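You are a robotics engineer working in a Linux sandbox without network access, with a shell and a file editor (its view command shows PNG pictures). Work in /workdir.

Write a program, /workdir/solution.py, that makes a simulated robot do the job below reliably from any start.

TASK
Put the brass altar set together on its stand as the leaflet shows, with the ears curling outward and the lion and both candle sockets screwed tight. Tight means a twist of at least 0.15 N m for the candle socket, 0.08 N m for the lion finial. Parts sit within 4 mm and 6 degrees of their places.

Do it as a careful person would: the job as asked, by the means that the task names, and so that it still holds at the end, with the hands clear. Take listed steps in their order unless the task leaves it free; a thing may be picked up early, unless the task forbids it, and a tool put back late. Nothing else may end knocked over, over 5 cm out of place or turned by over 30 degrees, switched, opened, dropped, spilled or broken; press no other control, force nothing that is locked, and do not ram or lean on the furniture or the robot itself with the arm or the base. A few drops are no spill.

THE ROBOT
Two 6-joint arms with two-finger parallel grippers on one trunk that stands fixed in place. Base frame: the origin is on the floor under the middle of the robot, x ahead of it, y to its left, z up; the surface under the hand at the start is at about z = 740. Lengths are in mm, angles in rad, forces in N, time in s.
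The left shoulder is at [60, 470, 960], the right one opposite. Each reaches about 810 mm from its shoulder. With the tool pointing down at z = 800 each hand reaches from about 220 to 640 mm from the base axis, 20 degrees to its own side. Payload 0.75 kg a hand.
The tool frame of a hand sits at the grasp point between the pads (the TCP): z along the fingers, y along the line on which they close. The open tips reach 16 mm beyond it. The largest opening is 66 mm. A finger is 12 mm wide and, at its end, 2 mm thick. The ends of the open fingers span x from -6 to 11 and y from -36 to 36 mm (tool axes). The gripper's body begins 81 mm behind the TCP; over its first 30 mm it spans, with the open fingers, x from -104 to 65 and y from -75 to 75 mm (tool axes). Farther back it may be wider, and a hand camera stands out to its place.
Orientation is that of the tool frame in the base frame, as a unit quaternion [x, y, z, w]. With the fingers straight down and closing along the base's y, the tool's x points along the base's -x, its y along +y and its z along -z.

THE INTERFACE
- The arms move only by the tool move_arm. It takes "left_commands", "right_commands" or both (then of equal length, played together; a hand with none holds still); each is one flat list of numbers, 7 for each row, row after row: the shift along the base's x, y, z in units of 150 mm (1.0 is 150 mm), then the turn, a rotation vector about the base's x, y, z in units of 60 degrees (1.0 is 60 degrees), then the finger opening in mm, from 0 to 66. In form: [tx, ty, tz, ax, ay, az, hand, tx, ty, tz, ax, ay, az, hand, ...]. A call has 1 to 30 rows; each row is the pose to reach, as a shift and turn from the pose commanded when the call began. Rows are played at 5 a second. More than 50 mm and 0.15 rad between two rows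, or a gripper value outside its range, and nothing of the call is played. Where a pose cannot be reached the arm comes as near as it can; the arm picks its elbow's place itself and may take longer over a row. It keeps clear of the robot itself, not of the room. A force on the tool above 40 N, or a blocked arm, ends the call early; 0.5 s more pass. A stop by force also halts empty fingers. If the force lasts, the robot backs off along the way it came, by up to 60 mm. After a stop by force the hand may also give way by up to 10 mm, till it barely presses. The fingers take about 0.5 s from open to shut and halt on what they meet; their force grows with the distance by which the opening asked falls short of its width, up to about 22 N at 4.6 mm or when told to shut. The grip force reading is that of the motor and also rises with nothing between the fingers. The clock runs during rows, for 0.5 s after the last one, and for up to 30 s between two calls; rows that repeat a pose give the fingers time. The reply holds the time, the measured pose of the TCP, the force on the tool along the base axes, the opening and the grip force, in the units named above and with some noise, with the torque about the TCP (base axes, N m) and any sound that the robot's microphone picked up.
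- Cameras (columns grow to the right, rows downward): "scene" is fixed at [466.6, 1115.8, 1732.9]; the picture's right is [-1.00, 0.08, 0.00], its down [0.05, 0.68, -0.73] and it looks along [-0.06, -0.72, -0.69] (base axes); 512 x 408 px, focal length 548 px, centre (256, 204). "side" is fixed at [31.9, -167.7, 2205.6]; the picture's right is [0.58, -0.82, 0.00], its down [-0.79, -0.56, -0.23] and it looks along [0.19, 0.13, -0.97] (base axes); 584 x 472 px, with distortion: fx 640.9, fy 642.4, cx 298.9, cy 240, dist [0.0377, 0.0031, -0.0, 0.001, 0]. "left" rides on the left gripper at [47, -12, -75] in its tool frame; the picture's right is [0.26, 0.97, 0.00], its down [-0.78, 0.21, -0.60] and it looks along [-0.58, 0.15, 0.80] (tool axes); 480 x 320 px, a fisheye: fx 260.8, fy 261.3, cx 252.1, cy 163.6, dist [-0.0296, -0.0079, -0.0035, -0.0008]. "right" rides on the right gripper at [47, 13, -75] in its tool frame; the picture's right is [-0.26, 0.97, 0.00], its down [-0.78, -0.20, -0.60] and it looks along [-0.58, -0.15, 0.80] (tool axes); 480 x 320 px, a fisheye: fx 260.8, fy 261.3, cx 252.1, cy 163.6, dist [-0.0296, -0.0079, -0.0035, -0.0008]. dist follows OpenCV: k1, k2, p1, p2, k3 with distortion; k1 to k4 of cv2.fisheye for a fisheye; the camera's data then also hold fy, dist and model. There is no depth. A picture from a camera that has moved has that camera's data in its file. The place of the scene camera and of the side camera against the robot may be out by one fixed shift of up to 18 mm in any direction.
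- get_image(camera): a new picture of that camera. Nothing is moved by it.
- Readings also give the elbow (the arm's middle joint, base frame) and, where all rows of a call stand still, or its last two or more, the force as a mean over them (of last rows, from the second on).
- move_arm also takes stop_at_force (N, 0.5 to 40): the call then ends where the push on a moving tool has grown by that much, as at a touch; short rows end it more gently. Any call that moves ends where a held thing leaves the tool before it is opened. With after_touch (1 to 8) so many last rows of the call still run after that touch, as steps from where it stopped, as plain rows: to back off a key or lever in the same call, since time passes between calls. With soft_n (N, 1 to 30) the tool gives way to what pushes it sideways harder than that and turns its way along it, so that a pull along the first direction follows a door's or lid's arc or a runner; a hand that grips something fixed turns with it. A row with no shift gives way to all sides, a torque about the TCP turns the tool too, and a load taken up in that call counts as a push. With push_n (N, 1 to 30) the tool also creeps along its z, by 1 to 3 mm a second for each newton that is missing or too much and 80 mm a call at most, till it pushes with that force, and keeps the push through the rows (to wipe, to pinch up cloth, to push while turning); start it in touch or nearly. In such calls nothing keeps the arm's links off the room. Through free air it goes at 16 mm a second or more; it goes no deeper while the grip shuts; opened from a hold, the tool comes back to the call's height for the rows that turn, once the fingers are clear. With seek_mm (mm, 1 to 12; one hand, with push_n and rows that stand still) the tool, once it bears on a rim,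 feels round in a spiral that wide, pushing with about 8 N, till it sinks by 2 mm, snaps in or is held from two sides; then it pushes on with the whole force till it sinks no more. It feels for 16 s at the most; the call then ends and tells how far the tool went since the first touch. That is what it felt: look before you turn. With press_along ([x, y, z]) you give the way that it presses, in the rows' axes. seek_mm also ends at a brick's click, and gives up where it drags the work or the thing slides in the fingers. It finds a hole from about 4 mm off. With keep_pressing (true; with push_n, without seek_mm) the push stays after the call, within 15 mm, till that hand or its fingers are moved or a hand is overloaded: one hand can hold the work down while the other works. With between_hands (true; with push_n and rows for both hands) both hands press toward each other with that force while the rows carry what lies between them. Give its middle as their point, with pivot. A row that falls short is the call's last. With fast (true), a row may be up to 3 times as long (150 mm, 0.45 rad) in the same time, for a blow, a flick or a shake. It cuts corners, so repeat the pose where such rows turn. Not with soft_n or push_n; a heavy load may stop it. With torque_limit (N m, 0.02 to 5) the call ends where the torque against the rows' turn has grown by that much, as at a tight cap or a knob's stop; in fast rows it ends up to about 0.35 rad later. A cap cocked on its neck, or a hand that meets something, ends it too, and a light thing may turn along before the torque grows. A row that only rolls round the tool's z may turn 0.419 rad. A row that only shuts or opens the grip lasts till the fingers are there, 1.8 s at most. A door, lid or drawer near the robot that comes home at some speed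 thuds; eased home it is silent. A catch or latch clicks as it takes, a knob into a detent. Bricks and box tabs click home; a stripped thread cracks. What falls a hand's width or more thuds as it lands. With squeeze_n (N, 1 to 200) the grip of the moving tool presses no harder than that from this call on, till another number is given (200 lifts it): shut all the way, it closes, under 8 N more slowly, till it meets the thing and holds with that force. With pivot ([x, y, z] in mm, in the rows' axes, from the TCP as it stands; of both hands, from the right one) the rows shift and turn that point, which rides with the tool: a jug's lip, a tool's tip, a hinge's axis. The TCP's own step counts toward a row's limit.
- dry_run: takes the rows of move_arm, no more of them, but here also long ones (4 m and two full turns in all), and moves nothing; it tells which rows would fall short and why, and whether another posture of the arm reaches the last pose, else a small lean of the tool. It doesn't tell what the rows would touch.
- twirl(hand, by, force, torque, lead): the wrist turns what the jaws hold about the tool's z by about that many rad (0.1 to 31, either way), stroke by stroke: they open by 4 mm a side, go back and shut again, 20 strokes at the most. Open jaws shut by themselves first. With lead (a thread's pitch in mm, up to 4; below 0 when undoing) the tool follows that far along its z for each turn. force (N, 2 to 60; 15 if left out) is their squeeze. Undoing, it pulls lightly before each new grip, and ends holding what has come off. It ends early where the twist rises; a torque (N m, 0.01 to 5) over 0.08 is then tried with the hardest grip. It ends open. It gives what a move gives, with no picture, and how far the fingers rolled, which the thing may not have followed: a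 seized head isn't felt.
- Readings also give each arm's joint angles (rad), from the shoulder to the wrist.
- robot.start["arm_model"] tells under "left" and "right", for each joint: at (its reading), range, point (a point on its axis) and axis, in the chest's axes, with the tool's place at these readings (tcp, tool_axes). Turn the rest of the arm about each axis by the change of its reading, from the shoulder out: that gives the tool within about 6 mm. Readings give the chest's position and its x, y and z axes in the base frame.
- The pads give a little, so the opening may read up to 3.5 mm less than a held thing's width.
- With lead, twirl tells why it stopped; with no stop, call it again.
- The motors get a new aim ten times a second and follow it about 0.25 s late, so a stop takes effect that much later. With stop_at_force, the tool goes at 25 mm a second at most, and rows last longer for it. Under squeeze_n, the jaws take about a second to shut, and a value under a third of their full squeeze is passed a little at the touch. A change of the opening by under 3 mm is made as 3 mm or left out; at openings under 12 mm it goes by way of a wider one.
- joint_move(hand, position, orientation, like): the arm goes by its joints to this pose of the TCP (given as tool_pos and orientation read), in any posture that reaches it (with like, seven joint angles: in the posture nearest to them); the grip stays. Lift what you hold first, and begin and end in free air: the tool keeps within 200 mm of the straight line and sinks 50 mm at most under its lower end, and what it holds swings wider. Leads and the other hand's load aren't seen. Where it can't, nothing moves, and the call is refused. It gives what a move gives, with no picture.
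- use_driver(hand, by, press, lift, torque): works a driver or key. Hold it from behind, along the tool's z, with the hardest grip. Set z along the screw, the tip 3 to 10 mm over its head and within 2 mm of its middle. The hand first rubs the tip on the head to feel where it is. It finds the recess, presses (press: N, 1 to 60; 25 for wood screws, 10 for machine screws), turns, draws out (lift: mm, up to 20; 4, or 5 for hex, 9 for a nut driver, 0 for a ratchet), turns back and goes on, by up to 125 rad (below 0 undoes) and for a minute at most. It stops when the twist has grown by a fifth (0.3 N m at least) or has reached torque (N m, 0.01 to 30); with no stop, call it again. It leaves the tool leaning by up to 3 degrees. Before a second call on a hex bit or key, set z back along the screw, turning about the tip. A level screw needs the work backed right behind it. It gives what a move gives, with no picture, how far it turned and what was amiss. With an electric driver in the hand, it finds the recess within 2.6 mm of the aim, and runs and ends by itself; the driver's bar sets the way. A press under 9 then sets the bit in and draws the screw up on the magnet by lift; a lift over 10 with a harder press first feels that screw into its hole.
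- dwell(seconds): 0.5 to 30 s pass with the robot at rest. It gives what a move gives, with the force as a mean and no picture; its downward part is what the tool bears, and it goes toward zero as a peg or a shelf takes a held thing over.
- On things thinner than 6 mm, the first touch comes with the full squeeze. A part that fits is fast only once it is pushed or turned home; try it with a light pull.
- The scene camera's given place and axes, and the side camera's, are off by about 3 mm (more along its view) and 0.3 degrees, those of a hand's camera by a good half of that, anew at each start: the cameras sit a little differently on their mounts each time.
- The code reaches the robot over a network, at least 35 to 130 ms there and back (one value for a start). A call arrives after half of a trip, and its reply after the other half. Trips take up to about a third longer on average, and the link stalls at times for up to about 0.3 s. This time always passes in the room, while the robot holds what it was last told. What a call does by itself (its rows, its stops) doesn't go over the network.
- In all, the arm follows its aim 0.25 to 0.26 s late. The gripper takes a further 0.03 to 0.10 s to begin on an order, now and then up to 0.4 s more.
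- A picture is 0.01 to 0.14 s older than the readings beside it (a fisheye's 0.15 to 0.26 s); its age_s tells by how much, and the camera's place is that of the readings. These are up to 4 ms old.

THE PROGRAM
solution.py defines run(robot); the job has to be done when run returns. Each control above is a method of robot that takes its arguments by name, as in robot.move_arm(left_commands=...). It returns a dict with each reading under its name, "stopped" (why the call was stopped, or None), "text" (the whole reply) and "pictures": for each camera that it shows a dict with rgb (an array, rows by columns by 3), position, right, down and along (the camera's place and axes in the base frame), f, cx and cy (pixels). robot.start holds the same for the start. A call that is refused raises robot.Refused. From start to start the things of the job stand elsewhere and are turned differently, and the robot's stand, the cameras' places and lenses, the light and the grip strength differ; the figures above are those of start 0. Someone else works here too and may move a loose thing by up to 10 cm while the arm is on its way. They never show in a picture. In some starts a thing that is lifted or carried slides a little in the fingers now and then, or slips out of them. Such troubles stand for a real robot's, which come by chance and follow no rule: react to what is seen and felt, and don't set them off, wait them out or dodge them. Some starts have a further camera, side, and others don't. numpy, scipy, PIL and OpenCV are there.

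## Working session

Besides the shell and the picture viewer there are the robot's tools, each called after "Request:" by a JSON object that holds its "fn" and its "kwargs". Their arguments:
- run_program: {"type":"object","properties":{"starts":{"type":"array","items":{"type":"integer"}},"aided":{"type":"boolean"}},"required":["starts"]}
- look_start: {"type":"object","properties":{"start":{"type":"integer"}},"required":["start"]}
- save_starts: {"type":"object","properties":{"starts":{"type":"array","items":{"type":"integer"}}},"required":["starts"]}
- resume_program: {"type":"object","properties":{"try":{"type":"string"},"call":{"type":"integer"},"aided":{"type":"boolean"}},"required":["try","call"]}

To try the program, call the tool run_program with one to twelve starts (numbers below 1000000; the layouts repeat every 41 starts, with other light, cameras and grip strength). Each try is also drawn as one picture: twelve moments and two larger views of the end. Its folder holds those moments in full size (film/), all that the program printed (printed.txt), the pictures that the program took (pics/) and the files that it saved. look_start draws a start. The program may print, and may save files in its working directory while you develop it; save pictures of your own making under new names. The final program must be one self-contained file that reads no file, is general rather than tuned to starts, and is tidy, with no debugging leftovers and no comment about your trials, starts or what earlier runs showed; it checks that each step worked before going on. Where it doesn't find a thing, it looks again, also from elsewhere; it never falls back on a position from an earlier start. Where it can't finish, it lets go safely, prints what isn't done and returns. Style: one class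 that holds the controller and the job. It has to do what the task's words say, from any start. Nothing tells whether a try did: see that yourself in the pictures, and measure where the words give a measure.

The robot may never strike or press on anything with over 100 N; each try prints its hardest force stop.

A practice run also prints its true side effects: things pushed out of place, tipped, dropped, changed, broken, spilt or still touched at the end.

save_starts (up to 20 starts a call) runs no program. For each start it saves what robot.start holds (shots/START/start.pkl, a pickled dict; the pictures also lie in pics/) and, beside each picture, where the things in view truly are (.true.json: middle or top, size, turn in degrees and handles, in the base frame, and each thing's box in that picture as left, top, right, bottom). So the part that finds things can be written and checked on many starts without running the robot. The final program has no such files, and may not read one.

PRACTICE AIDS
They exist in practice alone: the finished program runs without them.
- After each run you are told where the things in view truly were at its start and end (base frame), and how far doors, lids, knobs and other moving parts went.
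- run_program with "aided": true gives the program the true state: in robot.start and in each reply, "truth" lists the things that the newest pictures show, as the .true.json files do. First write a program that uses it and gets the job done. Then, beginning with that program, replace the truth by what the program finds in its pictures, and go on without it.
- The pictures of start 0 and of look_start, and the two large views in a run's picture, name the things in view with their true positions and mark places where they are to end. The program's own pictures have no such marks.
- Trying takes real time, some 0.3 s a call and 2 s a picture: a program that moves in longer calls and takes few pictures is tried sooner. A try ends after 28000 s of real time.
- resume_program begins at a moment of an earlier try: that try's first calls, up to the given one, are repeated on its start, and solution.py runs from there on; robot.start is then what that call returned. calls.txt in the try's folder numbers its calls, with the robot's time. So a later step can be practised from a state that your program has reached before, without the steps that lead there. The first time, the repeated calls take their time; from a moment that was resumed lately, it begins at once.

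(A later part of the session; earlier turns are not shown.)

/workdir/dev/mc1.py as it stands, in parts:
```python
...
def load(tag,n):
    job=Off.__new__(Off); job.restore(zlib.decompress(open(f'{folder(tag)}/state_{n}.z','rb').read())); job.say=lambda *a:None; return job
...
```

Request:
{"fn": "run_program", "kwargs": {"starts": [120,121,122,123,125,126,127,128,129,130,131,133]}}

```text
start 120: the program ran to its end; ended at 2049 s after 973 calls; force stops 0; side effects: none; picture: runs/043_start120/film.png
truly, at the start (base frame, mm): altar stand middle [448.0, 116.0, 755.0], turned -96.0 degrees; candlestick foot middle [463.0, 422.0, 822.0], turned -98.0 degrees; brass baluster middle [502.0, 533.0, 763.0], turned -14.0 degrees; wax catcher middle [266.0, 513.0, 753.0], turned 100.0 degrees; brass sleeve middle [226.0, 131.0, 760.0], turned -75.0 degrees; altar candle middle [221.0, -125.0, 781.0], turned -86.0 degrees; candlestick foot middle [378.0, -260.0, 822.0], turned -31.0 degrees; brass baluster middle [524.0, -239.0, 763.0], turned -149.0 degrees; wax catcher middle [270.0, 11.0, 753.0], turned -10.0 degrees; brass sleeve middle [574.0, 47.0, 760.0], turned 14.0 degrees; altar candle middle [232.0, -285.0, 781.0], turned -86.0 degrees; brass incense burner middle [661.0, 386.0, 791.0], turned 79.0 degrees; burner ear middle [225.0, -184.0, 787.0], turned -86.0 degrees; burner ear middle [229.0, -240.0, 787.0], turned -86.0 degrees; burner lid middle [529.0, -143.0, 761.0], turned -77.0 degrees; candle socket middle [318.0, 280.0, 756.0], turned -137.0 degrees
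truly, at the end (base frame, mm): altar stand middle [447.0, 116.0, 755.0], turned -96.0 degrees; candlestick foot middle [464.0, 254.0, 846.0], turned 158.0 degrees; brass baluster middle [464.0, 254.0, 829.0], turned 151.0 degrees; wax catcher middle [464.0, 255.0, 865.0], turned 40.0 degrees; brass sleeve middle [432.0, -22.0, 898.0], turned -88.0 degrees; altar candle middle [464.0, 254.0, 969.0], turned 23.0 degrees; candlestick foot middle [433.0, -22.0, 846.0], turned -133.0 degrees; brass baluster middle [432.0, -22.0, 829.0], turned 130.0 degrees; wax catcher middle [432.0, -22.0, 865.0], turned 174.0 degrees; brass sleeve middle [464.0, 254.0, 898.0], turned 137.0 degrees; altar candle middle [433.0, -22.0, 969.0], turned 144.0 degrees; brass incense burner middle [447.0, 116.0, 815.0], turned -98.0 degrees; burner ear middle [457.0, 187.0, 865.0], turned 82.0 degrees; burner ear middle [438.0, 45.0, 865.0], turned -98.0 degrees; burner lid middle [447.0, 116.0, 881.0], turned -101.0 degrees; candle socket middle [464.0, 254.0, 934.0], turned 164.0 degrees
The lion went down 6.01 turns and took 0.64 N m.
The socket went down 4.00 turns and took 0.33 N m.
The socket went down 4.00 turns and took 0.20 N m.
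The altar set is together.

start 121: the program ran to its end; ended at 2088 s after 1018 calls; force stops 0; side effects: none; picture: runs/043_start121/film.png
truly, at the start (base frame, mm): altar stand middle [470.0, 57.0, 755.0], turned 99.0 degrees; candlestick foot middle [384.0, 309.0, 822.0], turned -86.0 degrees; brass baluster middle [255.0, 503.0, 763.0], turned 143.0 degrees; wax catcher middle [403.0, 467.0, 753.0], turned 127.0 degrees; brass sleeve middle [294.0, 73.0, 760.0], turned -13.0 degrees; altar candle middle [231.0, -169.0, 781.0], turned -93.0 degrees; candlestick foot middle [499.0, -259.0, 822.0], turned -49.0 degrees; brass baluster middle [546.0, -375.0, 763.0], turned -30.0 degrees; wax catcher middle [323.0, -441.0, 753.0], turned 94.0 degrees; brass sleeve middle [342.0, 62.0, 760.0], turned 148.0 degrees; altar candle middle [224.0, -329.0, 781.0], turned -93.0 degrees; brass incense burner middle [561.0, 327.0, 791.0], turned -161.0 degrees; burner ear middle [229.0, -228.0, 787.0], turned -93.0 degrees; burner ear middle [226.0, -284.0, 787.0], turned -93.0 degrees; burner lid middle [319.0, -188.0, 761.0], turned 2.0 degrees; candle socket middle [228.0, 341.0, 756.0], turned 12.0 degrees
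truly, at the end (base frame, mm): altar stand middle [470.0, 57.0, 755.0], turned 99.0 degrees; candlestick foot middle [448.0, 194.0, 846.0], turned -164.0 degrees; brass baluster middle [448.0, 194.0, 829.0], turned 127.0 degrees; wax catcher middle [448.0, 194.0, 865.0], turned 19.0 degrees; brass sleeve middle [493.0, -81.0, 898.0], turned -160.0 degrees; altar candle middle [448.0, 194.0, 969.0], turned -22.0 degrees; candlestick foot middle [493.0, -80.0, 846.0], turned -149.0 degrees; brass baluster middle [493.0, -81.0, 829.0], turned -140.0 degrees; wax catcher middle [494.0, -80.0, 865.0], turned -53.0 degrees; brass sleeve middle [448.0, 194.0, 898.0], turned 86.0 degrees; altar candle middle [493.0, -80.0, 969.0], turned 129.0 degrees; brass incense burner middle [470.0, 57.0, 815.0], turned 98.0 degrees; burner ear middle [479.0, -14.0, 865.0], turned -82.0 degrees; burner ear middle [461.0, 128.0, 865.0], turned 98.0 degrees; burner lid middle [470.0, 58.0, 881.0], turned -85.0 degrees; candle socket middle [448.0, 194.0, 934.0], turned -36.0 degrees
The lion went down 6.01 turns and took 0.42 N m.
The socket went down 3.98 turns and took 0.31 N m.
The socket went down 4.00 turns and took 0.26 N m.
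The altar set is together.

start 122: the program ran to its end; ended at 2106 s after 984 calls; force stops 0; side effects: none; picture: runs/043_start122/film.png
truly, at the start (base frame, mm): altar stand middle [508.0, 174.0, 755.0], turned -87.0 degrees; candlestick foot middle [649.0, 99.0, 822.0], turned 42.0 degrees; brass baluster middle [653.0, 243.0, 763.0], turned 142.0 degrees; wax catcher middle [426.0, 437.0, 753.0], turned -73.0 degrees; brass sleeve middle [376.0, 166.0, 760.0], turned -115.0 degrees; altar candle middle [407.0, -112.0, 781.0], turned -90.0 degrees; candlestick foot middle [663.0, -20.0, 822.0], turned 51.0 degrees; brass baluster middle [338.0, -397.0, 763.0], turned 54.0 degrees; wax catcher middle [692.0, -312.0, 753.0], turned 18.0 degrees; brass sleeve middle [580.0, -78.0, 760.0], turned -94.0 degrees; altar candle middle [406.0, -272.0, 781.0], turned -90.0 degrees; brass incense burner middle [668.0, 456.0, 791.0], turned -92.0 degrees; burner ear middle [407.0, -171.0, 787.0], turned -90.0 degrees; burner ear middle [406.0, -227.0, 787.0], turned -90.0 degrees; burner lid middle [487.0, -84.0, 761.0], turned 83.0 degrees; candle socket middle [431.0, 547.0, 756.0], turned -110.0 degrees
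truly, at the end (base frame, mm): altar stand middle [509.0, 174.0, 755.0], turned -87.0 degrees; candlestick foot middle [502.0, 313.0, 846.0], turned -54.0 degrees; brass baluster middle [501.0, 313.0, 829.0], turned 58.0 degrees; wax catcher middle [502.0, 313.0, 865.0], turned 150.0 degrees; brass sleeve middle [501.0, 313.0, 898.0], turned -180.0 degrees; altar candle middle [502.0, 313.0, 969.0], turned -56.0 degrees; candlestick foot middle [518.0, 37.0, 846.0], turned -9.0 degrees; brass baluster middle [519.0, 38.0, 829.0], turned -117.0 degrees; wax catcher middle [519.0, 37.0, 865.0], turned -74.0 degrees; brass sleeve middle [519.0, 38.0, 898.0], turned 159.0 degrees; altar candle middle [518.0, 37.0, 969.0], turned -175.0 degrees; brass incense burner middle [509.0, 173.0, 815.0], turned -87.0 degrees; burner ear middle [505.0, 244.0, 865.0], turned 93.0 degrees; burner ear middle [513.0, 102.0, 865.0], turned -87.0 degrees; burner lid middle [509.0, 172.0, 881.0], turned 90.0 degrees; candle socket middle [502.0, 313.0, 934.0], turned 107.0 degrees
The lion went down 6.01 turns and took 0.33 N m.
The socket went down 4.00 turns and took 0.31 N m.
The socket went down 3.96 turns and took 0.25 N m.
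The altar set is together.

start 123: the program ran to its end; ended at 1962 s after 903 calls; force stops 0; side effects: none; picture: runs/043_start123/film.png
truly, at the start (base frame, mm): altar stand middle [383.0, 108.0, 755.0], turned -93.0 degrees; candlestick foot middle [516.0, 155.0, 822.0], turned -164.0 degrees; brass baluster middle [476.0, 551.0, 763.0], turned -94.0 degrees; wax catcher middle [236.0, 242.0, 753.0], turned -87.0 degrees; brass sleeve middle [242.0, 366.0, 760.0], turned 134.0 degrees; altar candle middle [271.0, -137.0, 781.0], turned -97.0 degrees; candlestick foot middle [543.0, -235.0, 822.0], turned -110.0 degrees; brass baluster middle [364.0, -246.0, 763.0], turned -94.0 degrees; wax catcher middle [398.0, -394.0, 753.0], turned 104.0 degrees; brass sleeve middle [565.0, -66.0, 760.0], turned -100.0 degrees; altar candle middle [252.0, -296.0, 781.0], turned -97.0 degrees; brass incense burner middle [414.0, 415.0, 791.0], turned -179.0 degrees; burner ear middle [264.0, -196.0, 787.0], turned -97.0 degrees; burner ear middle [257.0, -252.0, 787.0], turned -97.0 degrees; burner lid middle [428.0, -152.0, 761.0], turned 36.0 degrees; candle socket middle [248.0, 129.0, 756.0], turned 30.0 degrees
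truly, at the end (base frame, mm): altar stand middle [383.0, 108.0, 755.0], turned -93.0 degrees; candlestick foot middle [391.0, 246.0, 846.0], turned 73.0 degrees; brass baluster middle [391.0, 246.0, 829.0], turned 141.0 degrees; wax catcher middle [391.0, 246.0, 865.0], turned 153.0 degrees; brass sleeve middle [392.0, 246.0, 898.0], turned 6.0 degrees; altar candle middle [392.0, 246.0, 969.0], turned -63.0 degrees; candlestick foot middle [377.0, -32.0, 846.0], turned 120.0 degrees; brass baluster middle [377.0, -32.0, 829.0], turned -158.0 degrees; wax catcher middle [376.0, -32.0, 865.0], turned 56.0 degrees; brass sleeve middle [377.0, -32.0, 898.0], turned 129.0 degrees; altar candle middle [377.0, -32.0, 969.0], turned -2.0 degrees; brass incense burner middle [383.0, 107.0, 815.0], turned 86.0 degrees; burner ear middle [388.0, 179.0, 865.0], turned 86.0 degrees; burner ear middle [378.0, 36.0, 865.0], turned -94.0 degrees; burner lid middle [383.0, 107.0, 881.0], turned 83.0 degrees; candle socket middle [391.0, 246.0, 934.0], turned 170.0 degrees
The lion went down 6.01 turns and took 0.48 N m.
The socket went down 4.00 turns and took 0.27 N m.
The socket went down 4.00 turns and took 0.29 N m.
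The altar set is together.

start 125: the program ran to its end; ended at 1780 s after 812 calls; force stops 0; side effects: none; picture: runs/043_start125/film.png
truly, at the start (base frame, mm): altar stand middle [406.0, 88.0, 755.0], turned -89.0 degrees; candlestick foot middle [566.0, 314.0, 822.0], turned 172.0 degrees; brass baluster middle [358.0, 430.0, 763.0], turned -96.0 degrees; wax catcher middle [259.0, 291.0, 753.0], turned -81.0 degrees; brass sleeve middle [271.0, 469.0, 760.0], turned -118.0 degrees; altar candle middle [251.0, -77.0, 781.0], turned -88.0 degrees; candlestick foot middle [535.0, 57.0, 822.0], turned 125.0 degrees; brass baluster middle [294.0, -357.0, 763.0], turned -96.0 degrees; wax catcher middle [446.0, -285.0, 753.0], turned 169.0 degrees; brass sleeve middle [305.0, 116.0, 760.0], turned 127.0 degrees; altar candle middle [255.0, -237.0, 781.0], turned -88.0 degrees; brass incense burner middle [506.0, 480.0, 791.0], turned -31.0 degrees; burner ear middle [253.0, -136.0, 787.0], turned -88.0 degrees; burner ear middle [254.0, -192.0, 787.0], turned -88.0 degrees; burner lid middle [377.0, -173.0, 761.0], turned 73.0 degrees; candle socket middle [227.0, 161.0, 756.0], turned 120.0 degrees
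truly, at the end (base frame, mm): altar stand middle [406.0, 88.0, 755.0], turned -89.0 degrees; candlestick foot middle [404.0, 227.0, 846.0], turned 72.0 degrees; brass baluster middle [404.0, 227.0, 829.0], turned 178.0 degrees; wax catcher middle [404.0, 227.0, 865.0], turned 177.0 degrees; brass sleeve middle [404.0, 227.0, 898.0], turned 110.0 degrees; altar candle middle [404.0, 227.0, 969.0], turned -60.0 degrees; candlestick foot middle [407.0, -49.0, 846.0], turned 58.0 degrees; brass baluster middle [407.0, -49.0, 829.0], turned 50.0 degrees; wax catcher middle [407.0, -49.0, 865.0], turned 31.0 degrees; brass sleeve middle [407.0, -49.0, 898.0], turned -15.0 degrees; altar candle middle [407.0, -48.0, 969.0], turned -133.0 degrees; brass incense burner middle [406.0, 89.0, 815.0], turned -90.0 degrees; burner ear middle [407.0, 160.0, 865.0], turned 89.0 degrees; burner ear middle [406.0, 17.0, 865.0], turned -90.0 degrees; burner lid middle [406.0, 88.0, 881.0], turned 87.0 degrees; candle socket middle [404.0, 227.0, 934.0], turned 139.0 degrees
The lion went down 6.00 turns and took 0.40 N m.
The socket went down 4.00 turns and took 0.30 N m.
The socket went down 4.00 turns and took 0.25 N m.
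The altar set is together.

start 126: the program ran to its end; ended at 1986 s after 890 calls; force stops 0; side effects: none; picture: runs/043_start126/film.png
truly, at the start (base frame, mm): altar stand middle [391.0, 124.0, 755.0], turned -90.0 degrees; candlestick foot middle [449.0, 523.0, 822.0], turned -131.0 degrees; brass baluster middle [275.0, 294.0, 763.0], turned -126.0 degrees; wax catcher middle [226.0, 431.0, 753.0], turned 99.0 degrees; brass sleeve middle [415.0, 425.0, 760.0], turned -19.0 degrees; altar candle middle [250.0, -133.0, 781.0], turned -92.0 degrees; candlestick foot middle [423.0, -255.0, 822.0], turned 21.0 degrees; brass baluster middle [569.0, 48.0, 763.0], turned -13.0 degrees; wax catcher middle [414.0, -435.0, 753.0], turned -74.0 degrees; brass sleeve middle [333.0, -296.0, 760.0], turned 116.0 degrees; altar candle middle [245.0, -293.0, 781.0], turned -92.0 degrees; brass incense burner middle [549.0, 302.0, 791.0], turned -132.0 degrees; burner ear middle [248.0, -192.0, 787.0], turned -92.0 degrees; burner ear middle [246.0, -248.0, 787.0], turned -92.0 degrees; burner lid middle [523.0, -332.0, 761.0], turned -80.0 degrees; candle socket middle [254.0, 99.0, 756.0], turned 55.0 degrees
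truly, at the end (base frame, mm): altar stand middle [391.0, 124.0, 755.0], turned -90.0 degrees; candlestick foot middle [390.0, 261.0, 846.0], turned -113.0 degrees; brass baluster middle [392.0, -16.0, 829.0], turned -107.0 degrees; wax catcher middle [390.0, 261.0, 865.0], turned -138.0 degrees; brass sleeve middle [390.0, 261.0, 898.0], turned 39.0 degrees; altar candle middle [390.0, 260.0, 969.0], turned -45.0 degrees; candlestick foot middle [392.0, -16.0, 846.0], turned -36.0 degrees; brass baluster middle [390.0, 261.0, 829.0], turned 42.0 degrees; wax catcher middle [392.0, -16.0, 865.0], turned -160.0 degrees; brass sleeve middle [392.0, -16.0, 898.0], turned -3.0 degrees; altar candle middle [393.0, -16.0, 969.0], turned -164.0 degrees; brass incense burner middle [391.0, 124.0, 815.0], turned -91.0 degrees; burner ear middle [393.0, 195.0, 865.0], turned 89.0 degrees; burner ear middle [390.0, 52.0, 865.0], turned -91.0 degrees; burner lid middle [391.0, 124.0, 881.0], turned -94.0 degrees; candle socket middle [390.0, 261.0, 934.0], turned -147.0 degrees
Setback: the burner is no longer where it was.
The lion went down 6.01 turns and took 0.50 N m.
The socket went down 4.00 turns and took 0.25 N m.
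The socket went down 4.00 turns and took 0.27 N m.
The altar set is together.

start 127: the program ran to its end; ended at 1978 s after 962 calls; force stops 0; side effects: none; picture: runs/043_start127/film.png
truly, at the start (base frame, mm): altar stand middle [399.0, 15.0, 755.0], turned -95.0 degrees; candlestick foot middle [300.0, 346.0, 822.0], turned 105.0 degrees; brass baluster middle [518.0, 263.0, 763.0], turned -89.0 degrees; wax catcher middle [235.0, 222.0, 753.0], turned -161.0 degrees; brass sleeve middle [382.0, 245.0, 760.0], turned 128.0 degrees; altar candle middle [223.0, -174.0, 781.0], turned -89.0 degrees; candlestick foot middle [522.0, -306.0, 822.0], turned 66.0 degrees; brass baluster middle [585.0, -431.0, 763.0], turned 137.0 degrees; wax catcher middle [452.0, -439.0, 753.0], turned -69.0 degrees; brass sleeve middle [422.0, -351.0, 760.0], turned 167.0 degrees; altar candle middle [226.0, -334.0, 781.0], turned -89.0 degrees; brass incense burner middle [486.0, 433.0, 791.0], turned -86.0 degrees; burner ear middle [224.0, -233.0, 787.0], turned -89.0 degrees; burner ear middle [225.0, -289.0, 787.0], turned -89.0 degrees; burner lid middle [351.0, -276.0, 761.0], turned -23.0 degrees; candle socket middle [563.0, 137.0, 756.0], turned -107.0 degrees
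truly, at the end (base frame, mm): altar stand middle [399.0, 15.0, 755.0], turned -95.0 degrees; candlestick foot middle [412.0, 154.0, 846.0], turned -66.0 degrees; brass baluster middle [412.0, 154.0, 829.0], turned 134.0 degrees; wax catcher middle [412.0, 154.0, 865.0], turned 116.0 degrees; brass sleeve middle [412.0, 153.0, 898.0], turned -16.0 degrees; altar candle middle [412.0, 154.0, 969.0], turned 174.0 degrees; candlestick foot middle [385.0, -122.0, 846.0], turned -96.0 degrees; brass baluster middle [385.0, -122.0, 829.0], turned 43.0 degrees; wax catcher middle [385.0, -121.0, 865.0], turned 144.0 degrees; brass sleeve middle [385.0, -122.0, 898.0], turned 11.0 degrees; altar candle middle [385.0, -122.0, 969.0], turned -4.0 degrees; brass incense burner middle [399.0, 15.0, 815.0], turned -96.0 degrees; burner ear middle [391.0, -56.0, 865.0], turned -96.0 degrees; burner ear middle [406.0, 86.0, 865.0], turned 84.0 degrees; burner lid middle [399.0, 16.0, 881.0], turned 84.0 degrees; candle socket middle [412.0, 154.0, 934.0], turned 124.0 degrees
The lion went down 6.00 turns and took 0.41 N m.
The socket went down 4.00 turns and took 0.33 N m.
The socket went down 4.00 turns and took 0.26 N m.
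The altar set is together.

start 128: the program ran to its end; ended at 2132 s after 1049 calls; force stops 0; side effects: none; picture: runs/043_start128/film.png
truly, at the start (base frame, mm): altar stand middle [481.0, 34.0, 755.0], turned -92.0 degrees; candlestick foot middle [600.0, 340.0, 822.0], turned -91.0 degrees; brass baluster middle [509.0, 329.0, 763.0], turned 77.0 degrees; wax catcher middle [418.0, 347.0, 753.0], turned 103.0 degrees; brass sleeve middle [493.0, 432.0, 760.0], turned -152.0 degrees; altar candle middle [271.0, -156.0, 781.0], turned -84.0 degrees; candlestick foot middle [559.0, -250.0, 822.0], turned 57.0 degrees; brass baluster middle [495.0, -471.0, 763.0], turned -69.0 degrees; wax catcher middle [413.0, -383.0, 753.0], turned -93.0 degrees; brass sleeve middle [298.0, 129.0, 760.0], turned 74.0 degrees; altar candle middle [288.0, -315.0, 781.0], turned -84.0 degrees; brass incense burner middle [657.0, 169.0, 791.0], turned -90.0 degrees; burner ear middle [278.0, -215.0, 787.0], turned -84.0 degrees; burner ear middle [283.0, -270.0, 787.0], turned -84.0 degrees; burner lid middle [607.0, -133.0, 761.0], turned 119.0 degrees; candle socket middle [299.0, -65.0, 756.0], turned 37.0 degrees
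truly, at the end (base frame, mm): altar stand middle [481.0, 34.0, 755.0], turned -92.0 degrees; candlestick foot middle [487.0, 173.0, 846.0], turned 144.0 degrees; brass baluster middle [488.0, 173.0, 829.0], turned -103.0 degrees; wax catcher middle [488.0, 173.0, 865.0], turned -58.0 degrees; brass sleeve middle [487.0, 173.0, 898.0], turned 60.0 degrees; altar candle middle [487.0, 173.0, 969.0], turned -41.0 degrees; candlestick foot middle [476.0, -104.0, 846.0], turned -178.0 degrees; brass baluster middle [476.0, -104.0, 829.0], turned 11.0 degrees; wax catcher middle [477.0, -104.0, 865.0], turned -3.0 degrees; brass sleeve middle [476.0, -104.0, 898.0], turned 150.0 degrees; altar candle middle [477.0, -104.0, 969.0], turned -120.0 degrees; brass incense burner middle [481.0, 34.0, 815.0], turned -94.0 degrees; burner ear middle [485.0, 105.0, 865.0], turned 86.0 degrees; burner ear middle [476.0, -37.0, 865.0], turned -94.0 degrees; burner lid middle [481.0, 35.0, 881.0], turned 84.0 degrees; candle socket middle [487.0, 173.0, 934.0], turned -60.0 degrees
The lion went down 6.02 turns and took 0.60 N m.
The socket went down 4.00 turns and took 0.27 N m.
The socket went down 4.00 turns and took 0.30 N m.
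The altar set is together.

start 129: the program ran to its end; ended at 1875 s after 871 calls; force stops 0; side effects: none; picture: runs/043_start129/film.png
truly, at the start (base frame, mm): altar stand middle [438.0, 141.0, 755.0], turned -94.0 degrees; candlestick foot middle [573.0, 301.0, 822.0], turned 102.0 degrees; brass baluster middle [279.0, 584.0, 763.0], turned -100.0 degrees; wax catcher middle [248.0, 332.0, 753.0], turned -98.0 degrees; brass sleeve middle [419.0, 482.0, 760.0], turned -101.0 degrees; altar candle middle [216.0, -78.0, 781.0], turned -90.0 degrees; candlestick foot middle [518.0, -147.0, 822.0], turned -75.0 degrees; brass baluster middle [299.0, -79.0, 763.0], turned -79.0 degrees; wax catcher middle [451.0, -354.0, 753.0], turned 33.0 degrees; brass sleeve middle [388.0, -106.0, 760.0], turned -28.0 degrees; altar candle middle [218.0, -238.0, 781.0], turned -90.0 degrees; brass incense burner middle [525.0, 493.0, 791.0], turned -53.0 degrees; burner ear middle [217.0, -137.0, 787.0], turned -90.0 degrees; burner ear middle [217.0, -193.0, 787.0], turned -90.0 degrees; burner lid middle [247.0, -379.0, 761.0], turned -60.0 degrees; candle socket middle [418.0, 426.0, 756.0], turned 72.0 degrees
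truly, at the end (base frame, mm): altar stand middle [438.0, 141.0, 755.0], turned -94.0 degrees; candlestick foot middle [447.0, 280.0, 846.0], turned -128.0 degrees; brass baluster middle [447.0, 281.0, 829.0], turned 76.0 degrees; wax catcher middle [448.0, 280.0, 865.0], turned 92.0 degrees; brass sleeve middle [447.0, 280.0, 898.0], turned -33.0 degrees; altar candle middle [447.0, 280.0, 969.0], turned 177.0 degrees; candlestick foot middle [428.0, 3.0, 846.0], turned 177.0 degrees; brass baluster middle [428.0, 3.0, 829.0], turned 93.0 degrees; wax catcher middle [428.0, 4.0, 865.0], turned -134.0 degrees; brass sleeve middle [428.0, 3.0, 898.0], turned -179.0 degrees; altar candle middle [428.0, 3.0, 969.0], turned 133.0 degrees; brass incense burner middle [438.0, 141.0, 815.0], turned -95.0 degrees; burner ear middle [444.0, 212.0, 865.0], turned 85.0 degrees; burner ear middle [432.0, 70.0, 865.0], turned -95.0 degrees; burner lid middle [438.0, 142.0, 881.0], turned 82.0 degrees; candle socket middle [447.0, 280.0, 934.0], turned 174.0 degrees
The lion went down 5.99 turns and took 0.59 N m.
The socket went down 4.00 turns and took 0.24 N m.
The socket went down 4.00 turns and took 0.28 N m.
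The altar set is together.

start 130: the program ran to its end; ended at 1851 s after 869 calls; force stops 0; side effects: none; picture: runs/043_start130/film.png
truly, at the start (base frame, mm): altar stand middle [408.0, 43.0, 755.0], turned -90.0 degrees; candlestick foot middle [308.0, 411.0, 822.0], turned 156.0 degrees; brass baluster middle [318.0, 313.0, 763.0], turned -93.0 degrees; wax catcher middle [257.0, -23.0, 753.0], turned -113.0 degrees; brass sleeve middle [269.0, 113.0, 760.0], turned -81.0 degrees; altar candle middle [292.0, -248.0, 781.0], turned -90.0 degrees; candlestick foot middle [533.0, -212.0, 822.0], turned -30.0 degrees; brass baluster middle [508.0, -367.0, 763.0], turned 96.0 degrees; wax catcher middle [398.0, -236.0, 753.0], turned -151.0 degrees; brass sleeve middle [286.0, 164.0, 760.0], turned 63.0 degrees; altar candle middle [292.0, -408.0, 781.0], turned -90.0 degrees; brass incense burner middle [655.0, 177.0, 791.0], turned -165.0 degrees; burner ear middle [292.0, -307.0, 787.0], turned -90.0 degrees; burner ear middle [292.0, -363.0, 787.0], turned -90.0 degrees; burner lid middle [235.0, -143.0, 761.0], turned 143.0 degrees; candle socket middle [228.0, 280.0, 756.0], turned 91.0 degrees
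truly, at the end (base frame, mm): altar stand middle [408.0, 43.0, 755.0], turned -90.0 degrees; candlestick foot middle [408.0, 183.0, 846.0], turned -102.0 degrees; brass baluster middle [408.0, 183.0, 829.0], turned 96.0 degrees; wax catcher middle [408.0, 183.0, 865.0], turned 108.0 degrees; brass sleeve middle [407.0, -94.0, 898.0], turned 165.0 degrees; altar candle middle [408.0, 183.0, 969.0], turned -179.0 degrees; candlestick foot middle [406.0, -94.0, 846.0], turned -81.0 degrees; brass baluster middle [407.0, -94.0, 829.0], turned 9.0 degrees; wax catcher middle [406.0, -93.0, 865.0], turned 148.0 degrees; brass sleeve middle [408.0, 183.0, 898.0], turned -108.0 degrees; altar candle middle [406.0, -94.0, 969.0], turned 45.0 degrees; brass incense burner middle [408.0, 43.0, 815.0], turned 89.0 degrees; burner ear middle [409.0, 115.0, 865.0], turned 89.0 degrees; burner ear middle [406.0, -28.0, 865.0], turned -91.0 degrees; burner lid middle [407.0, 44.0, 881.0], turned 87.0 degrees; candle socket middle [408.0, 183.0, 934.0], turned 163.0 degrees
The lion went down 6.00 turns and took 0.43 N m.
The socket went down 4.00 turns and took 0.27 N m.
The socket went down 4.00 turns and took 0.33 N m.
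The altar set is together.

start 131: the program ran to its end; ended at 2381 s after 1190 calls; force stops 0; side effects: none; picture: runs/043_start131/film.png
truly, at the start (base frame, mm): altar stand middle [500.0, 21.0, 755.0], turned -90.0 degrees; candlestick foot middle [458.0, 322.0, 822.0], turned 180.0 degrees; brass baluster middle [634.0, 210.0, 763.0], turned 54.0 degrees; wax catcher middle [331.0, 285.0, 753.0], turned -76.0 degrees; brass sleeve middle [372.0, 429.0, 760.0], turned 142.0 degrees; altar candle middle [374.0, -143.0, 781.0], turned -101.0 degrees; candlestick foot middle [591.0, -296.0, 822.0], turned -74.0 degrees; brass baluster middle [662.0, -178.0, 763.0], turned 70.0 degrees; wax catcher middle [529.0, -436.0, 753.0], turned 3.0 degrees; brass sleeve middle [440.0, -322.0, 760.0], turned 59.0 degrees; altar candle middle [345.0, -300.0, 781.0], turned -101.0 degrees; brass incense burner middle [665.0, 458.0, 791.0], turned 69.0 degrees; burner ear middle [363.0, -201.0, 787.0], turned -101.0 degrees; burner ear middle [353.0, -256.0, 787.0], turned -101.0 degrees; burner lid middle [479.0, -248.0, 761.0], turned -12.0 degrees; candle socket middle [339.0, 187.0, 756.0], turned -104.0 degrees
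truly, at the end (base frame, mm): altar stand middle [500.0, 21.0, 755.0], turned -90.0 degrees; candlestick foot middle [501.0, 161.0, 846.0], turned 100.0 degrees; brass baluster middle [501.0, 161.0, 829.0], turned -24.0 degrees; wax catcher middle [501.0, 161.0, 865.0], turned -172.0 degrees; brass sleeve middle [501.0, 161.0, 898.0], turned 107.0 degrees; altar candle middle [502.0, 161.0, 969.0], turned -77.0 degrees; candlestick foot middle [499.0, -119.0, 846.0], turned 166.0 degrees; brass baluster middle [499.0, -119.0, 829.0], turned -48.0 degrees; wax catcher middle [499.0, -119.0, 865.0], turned -132.0 degrees; brass sleeve middle [499.0, -119.0, 898.0], turned -128.0 degrees; altar candle middle [499.0, -118.0, 969.0], turned -150.0 degrees; brass incense burner middle [500.0, 22.0, 815.0], turned -90.0 degrees; burner ear middle [500.0, 93.0, 865.0], turned 90.0 degrees; burner ear middle [499.0, -50.0, 865.0], turned -90.0 degrees; burner lid middle [499.0, 23.0, 881.0], turned 87.0 degrees; candle socket middle [501.0, 161.0, 934.0], turned 131.0 degrees
Setback: the burner doesn't go in.
The lion went down 6.00 turns and took 0.30 N m.
The socket went down 3.99 turns and took 0.28 N m.
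The socket went down 4.00 turns and took 0.29 N m.
The altar set is together.

start 133: the program ran to its end; ended at 2081 s after 962 calls; force stops 0; side effects: none; picture: runs/043_start133/film.png
truly, at the start (base frame, mm): altar stand middle [426.0, 115.0, 755.0], turned -92.0 degrees; candlestick foot middle [307.0, 87.0, 822.0], turned -89.0 degrees; brass baluster middle [422.0, 532.0, 763.0], turned -28.0 degrees; wax catcher middle [259.0, 547.0, 753.0], turned -56.0 degrees; brass sleeve middle [515.0, 392.0, 760.0], turned -111.0 degrees; altar candle middle [245.0, -93.0, 781.0], turned -89.0 degrees; candlestick foot middle [465.0, -166.0, 822.0], turned 4.0 degrees; brass baluster middle [570.0, -231.0, 763.0], turned 10.0 degrees; wax catcher middle [476.0, -364.0, 753.0], turned 23.0 degrees; brass sleeve middle [332.0, 196.0, 760.0], turned -178.0 degrees; altar candle middle [248.0, -253.0, 781.0], turned -89.0 degrees; brass incense burner middle [571.0, 482.0, 791.0], turned -15.0 degrees; burner ear middle [246.0, -152.0, 787.0], turned -89.0 degrees; burner ear middle [247.0, -208.0, 787.0], turned -89.0 degrees; burner lid middle [353.0, -221.0, 761.0], turned -15.0 degrees; candle socket middle [220.0, 103.0, 756.0], turned 66.0 degrees
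truly, at the end (base frame, mm): altar stand middle [426.0, 115.0, 755.0], turned -92.0 degrees; candlestick foot middle [432.0, 254.0, 846.0], turned -172.0 degrees; brass baluster middle [431.0, 254.0, 829.0], turned -152.0 degrees; wax catcher middle [431.0, 254.0, 865.0], turned -153.0 degrees; brass sleeve middle [431.0, 255.0, 898.0], turned 133.0 degrees; altar candle middle [432.0, 254.0, 969.0], turned -33.0 degrees; candlestick foot middle [421.0, -24.0, 846.0], turned -147.0 degrees; brass baluster middle [420.0, -25.0, 829.0], turned 177.0 degrees; wax catcher middle [420.0, -25.0, 865.0], turned 112.0 degrees; brass sleeve middle [420.0, -24.0, 898.0], turned -99.0 degrees; altar candle middle [421.0, -24.0, 969.0], turned 41.0 degrees; brass incense burner middle [426.0, 114.0, 815.0], turned -94.0 degrees; burner ear middle [431.0, 186.0, 865.0], turned 86.0 degrees; burner ear middle [421.0, 43.0, 865.0], turned -94.0 degrees; burner lid middle [426.0, 113.0, 881.0], turned 83.0 degrees; candle socket middle [421.0, -24.0, 934.0], turned -103.0 degrees
The lion went down 6.01 turns and took 0.42 N m.
Setback: the catcher is no longer where it was.
The socket went down 4.00 turns and took 0.30 N m.
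The socket went down 4.00 turns and took 0.26 N m.
The altar set is together.
```

```bash
cd /workdir; md5sum solution.py old/solution043.py runs/043_start120/solution.py; grep -n "OTHER" solution.py; cat runs/043_start*/printed.txt | sort | uniq -c | sort -rn | head -30; ls runs/043_start120 runs/043_start120/film; python - <<'E'
import cv2,glob,numpy as np
ims=[]
for d in sorted(glob.glob('/workdir/runs/043_start*')):
    f=sorted(glob.glob(d+'/film/*.png'))[-1]; im=cv2.imread(f); print(d[-3:],f.split('/')[-1],im.shape)
E
```

```text
c5e38b10937017c10e62f976e4626204  solution.py
c5e38b10937017c10e62f976e4626204  old/solution043.py
c5e38b10937017c10e62f976e4626204  runs/043_start120/solution.py
135:OTHER, BRASS, WOOD, RED, PINE, DARK, TEAL, STEEL = range(8)
     12 The altar set is together.
      4 The socket went down 4.00 turns and took 0.27 N m.
      3 The socket went down 4.00 turns and took 0.33 N m.
      3 The socket went down 4.00 turns and took 0.30 N m.
      3 The socket went down 4.00 turns and took 0.26 N m.
      2 The socket went down 4.00 turns and took 0.29 N m.
      2 The socket went down 4.00 turns and took 0.25 N m.
      2 The lion went down 6.01 turns and took 0.42 N m.
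      1 The socket went down 4.00 turns and took 0.31 N m.
      1 The socket went down 4.00 turns and took 0.28 N m.
      1 The socket went down 4.00 turns and took 0.24 N m.
      1 The socket went down 4.00 turns and took 0.20 N m.
      1 The socket went down 3.99 turns and took 0.28 N m.
      1 The socket went down 3.98 turns and took 0.31 N m.
      1 The socket went down 3.96 turns and took 0.25 N m.
      1 The lion went down 6.02 turns and took 0.60 N m.
      1 The lion went down 6.01 turns and took 0.64 N m.
      1 The lion went down 6.01 turns and took 0.50 N m.
      1 The lion went down 6.01 turns and took 0.48 N m.
      1 The lion went down 6.01 turns and took 0.33 N m.
      1 The lion went down 6.00 turns and took 0.43 N m.
      1 The lion went down 6.00 turns and took 0.41 N m.
      1 The lion went down 6.00 turns and took 0.40 N m.
      1 The lion went down 6.00 turns and took 0.30 N m.
      1 The lion went down 5.99 turns and took 0.59 N m.
      1 Setback: the catcher is no longer where it was.
      1 Setback: the burner is no longer where it was.
      1 Setback: the burner doesn't go in.
runs/043_start120:
calls.txt
film
film.png
pics
printed.txt
solution.py

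runs/043_start120/film:
00_0s.png
01_52s.png
02_124s.png
03_217s.png
04_311s.png
05_484s.png
06_681s.png
07_989s.png
08_1167s.png
09_1444s.png
10_1688s.png
11_2049s.png
120 11_2049s.png (400, 640, 3)
121 11_2088s.png (400, 640, 3)
122 11_2106s.png (400, 640, 3)
123 11_1962s.png (400, 640, 3)
125 11_1780s.png (400, 640, 3)
126 11_1986s.png (400, 640, 3)
127 11_1978s.png (400, 640, 3)
128 11_2132s.png (400, 640, 3)
129 11_1875s.png (400, 640, 3)
130 11_1851s.png (400, 640, 3)
131 11_2381s.png (400, 640, 3)
133 11_2081s.png (400, 640, 3)
```

View /workdir/runs/043_start131/film.png

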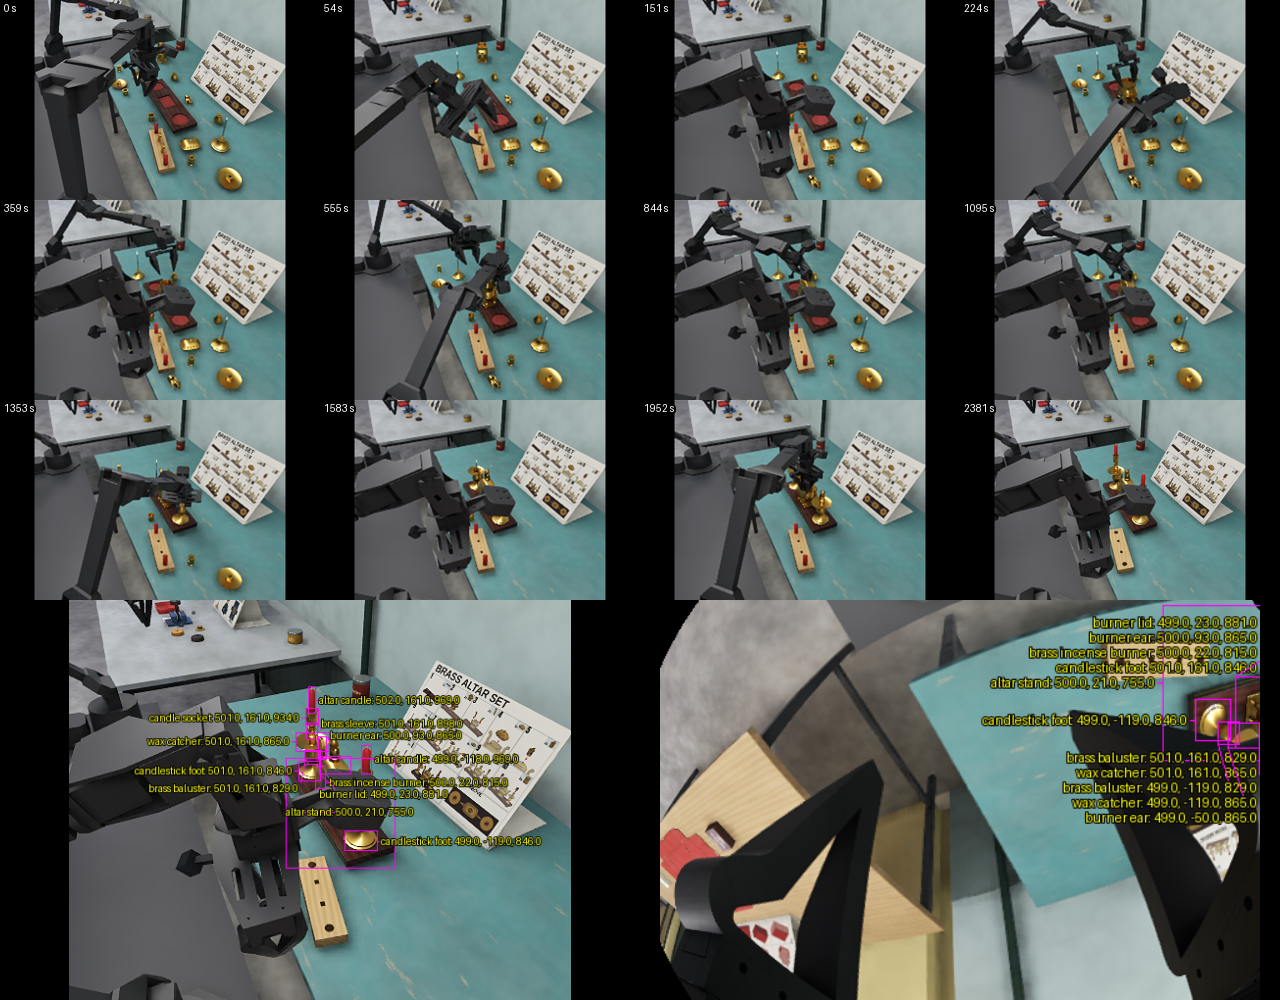

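```bash
cd /workdir; export OMP_NUM_THREADS=1; python - <<'E'
import cv2,glob,json,numpy as np
lid={120:(447,116),121:(470,58),122:(509,172),123:(383,107),125:(406,88),126:(391,124),127:(399,16),128:(481,35),129:(438,142),130:(407,44),131:(499,23),133:(426,113)}
tiles=[]
for s,(x,y) in lid.items():
    d=f'/workdir/runs/043_start{s}/pics/'
    js=sorted(glob.glob(d+'*.json'),key=lambda f:int(f.split('/')[-1].split('_')[0]))
    js=[f for f in js if not f.endswith('true.json')][-45:]
    best=None
    for f in js:
        c=json.load(open(f)); R=np.array([c['right'],c['down'],c['along']]); X=R@(np.array([x,y,895.])-np.array(c['position']))
        r=np.linalg.norm(X); th=np.arccos(X[2]/r); uv=np.array([c['cx'],c['cy']])+c['f']*th*X[:2]/np.linalg.norm(X[:2])
        h=int(c['f']*85/r)
        if not(h*.6<uv[0]<480-h*.6 and h*.6<uv[1]<320-h*.6): continue
        im=cv2.copyMakeBorder(cv2.imread(f[:-5]+'.png'),300,300,300,300,0); u,v=(uv+300).astype(int)
        crop=im[v-h:v+h,u-h:u+h]; dark=(crop.max(2)<60).mean()
        w=(np.array([x,y,895.])-np.array(c['position']))/r
        cost=r/300+3*dark+1.2*abs(w[1])+1.0*abs(w[2])
        if best is None or cost<best[0]: best=(cost,crop,f.split('/')[-1][:-5])
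    t=cv2.resize(best[1],(360,360),interpolation=cv2.INTER_CUBIC) if best else np.zeros((360,360,3),np.uint8)
    cv2.putText(t,f'{s} {best[2] if best else ""}',(5,20),0,.6,(0,255,255),2); tiles.append(t)
cv2.imwrite('/workdir/v/end_close.png',np.vstack([np.hstack(tiles[i:i+4]) for i in (0,4,8)]))
fr=[]
for s in lid:
    im=cv2.imread(sorted(glob.glob(f'/workdir/runs/043_start{s}/film/*.png'))[-1])[:,70:570].copy()
    cv2.putText(im,str(s),(5,20),0,.7,(0,255,255),2); fr.append(im)
cv2.imwrite('/workdir/v/end_film.png',np.vstack([np.hstack(fr[i:i+4]) for i in (0,4,8)]))
E
```

```text
(no output)
```

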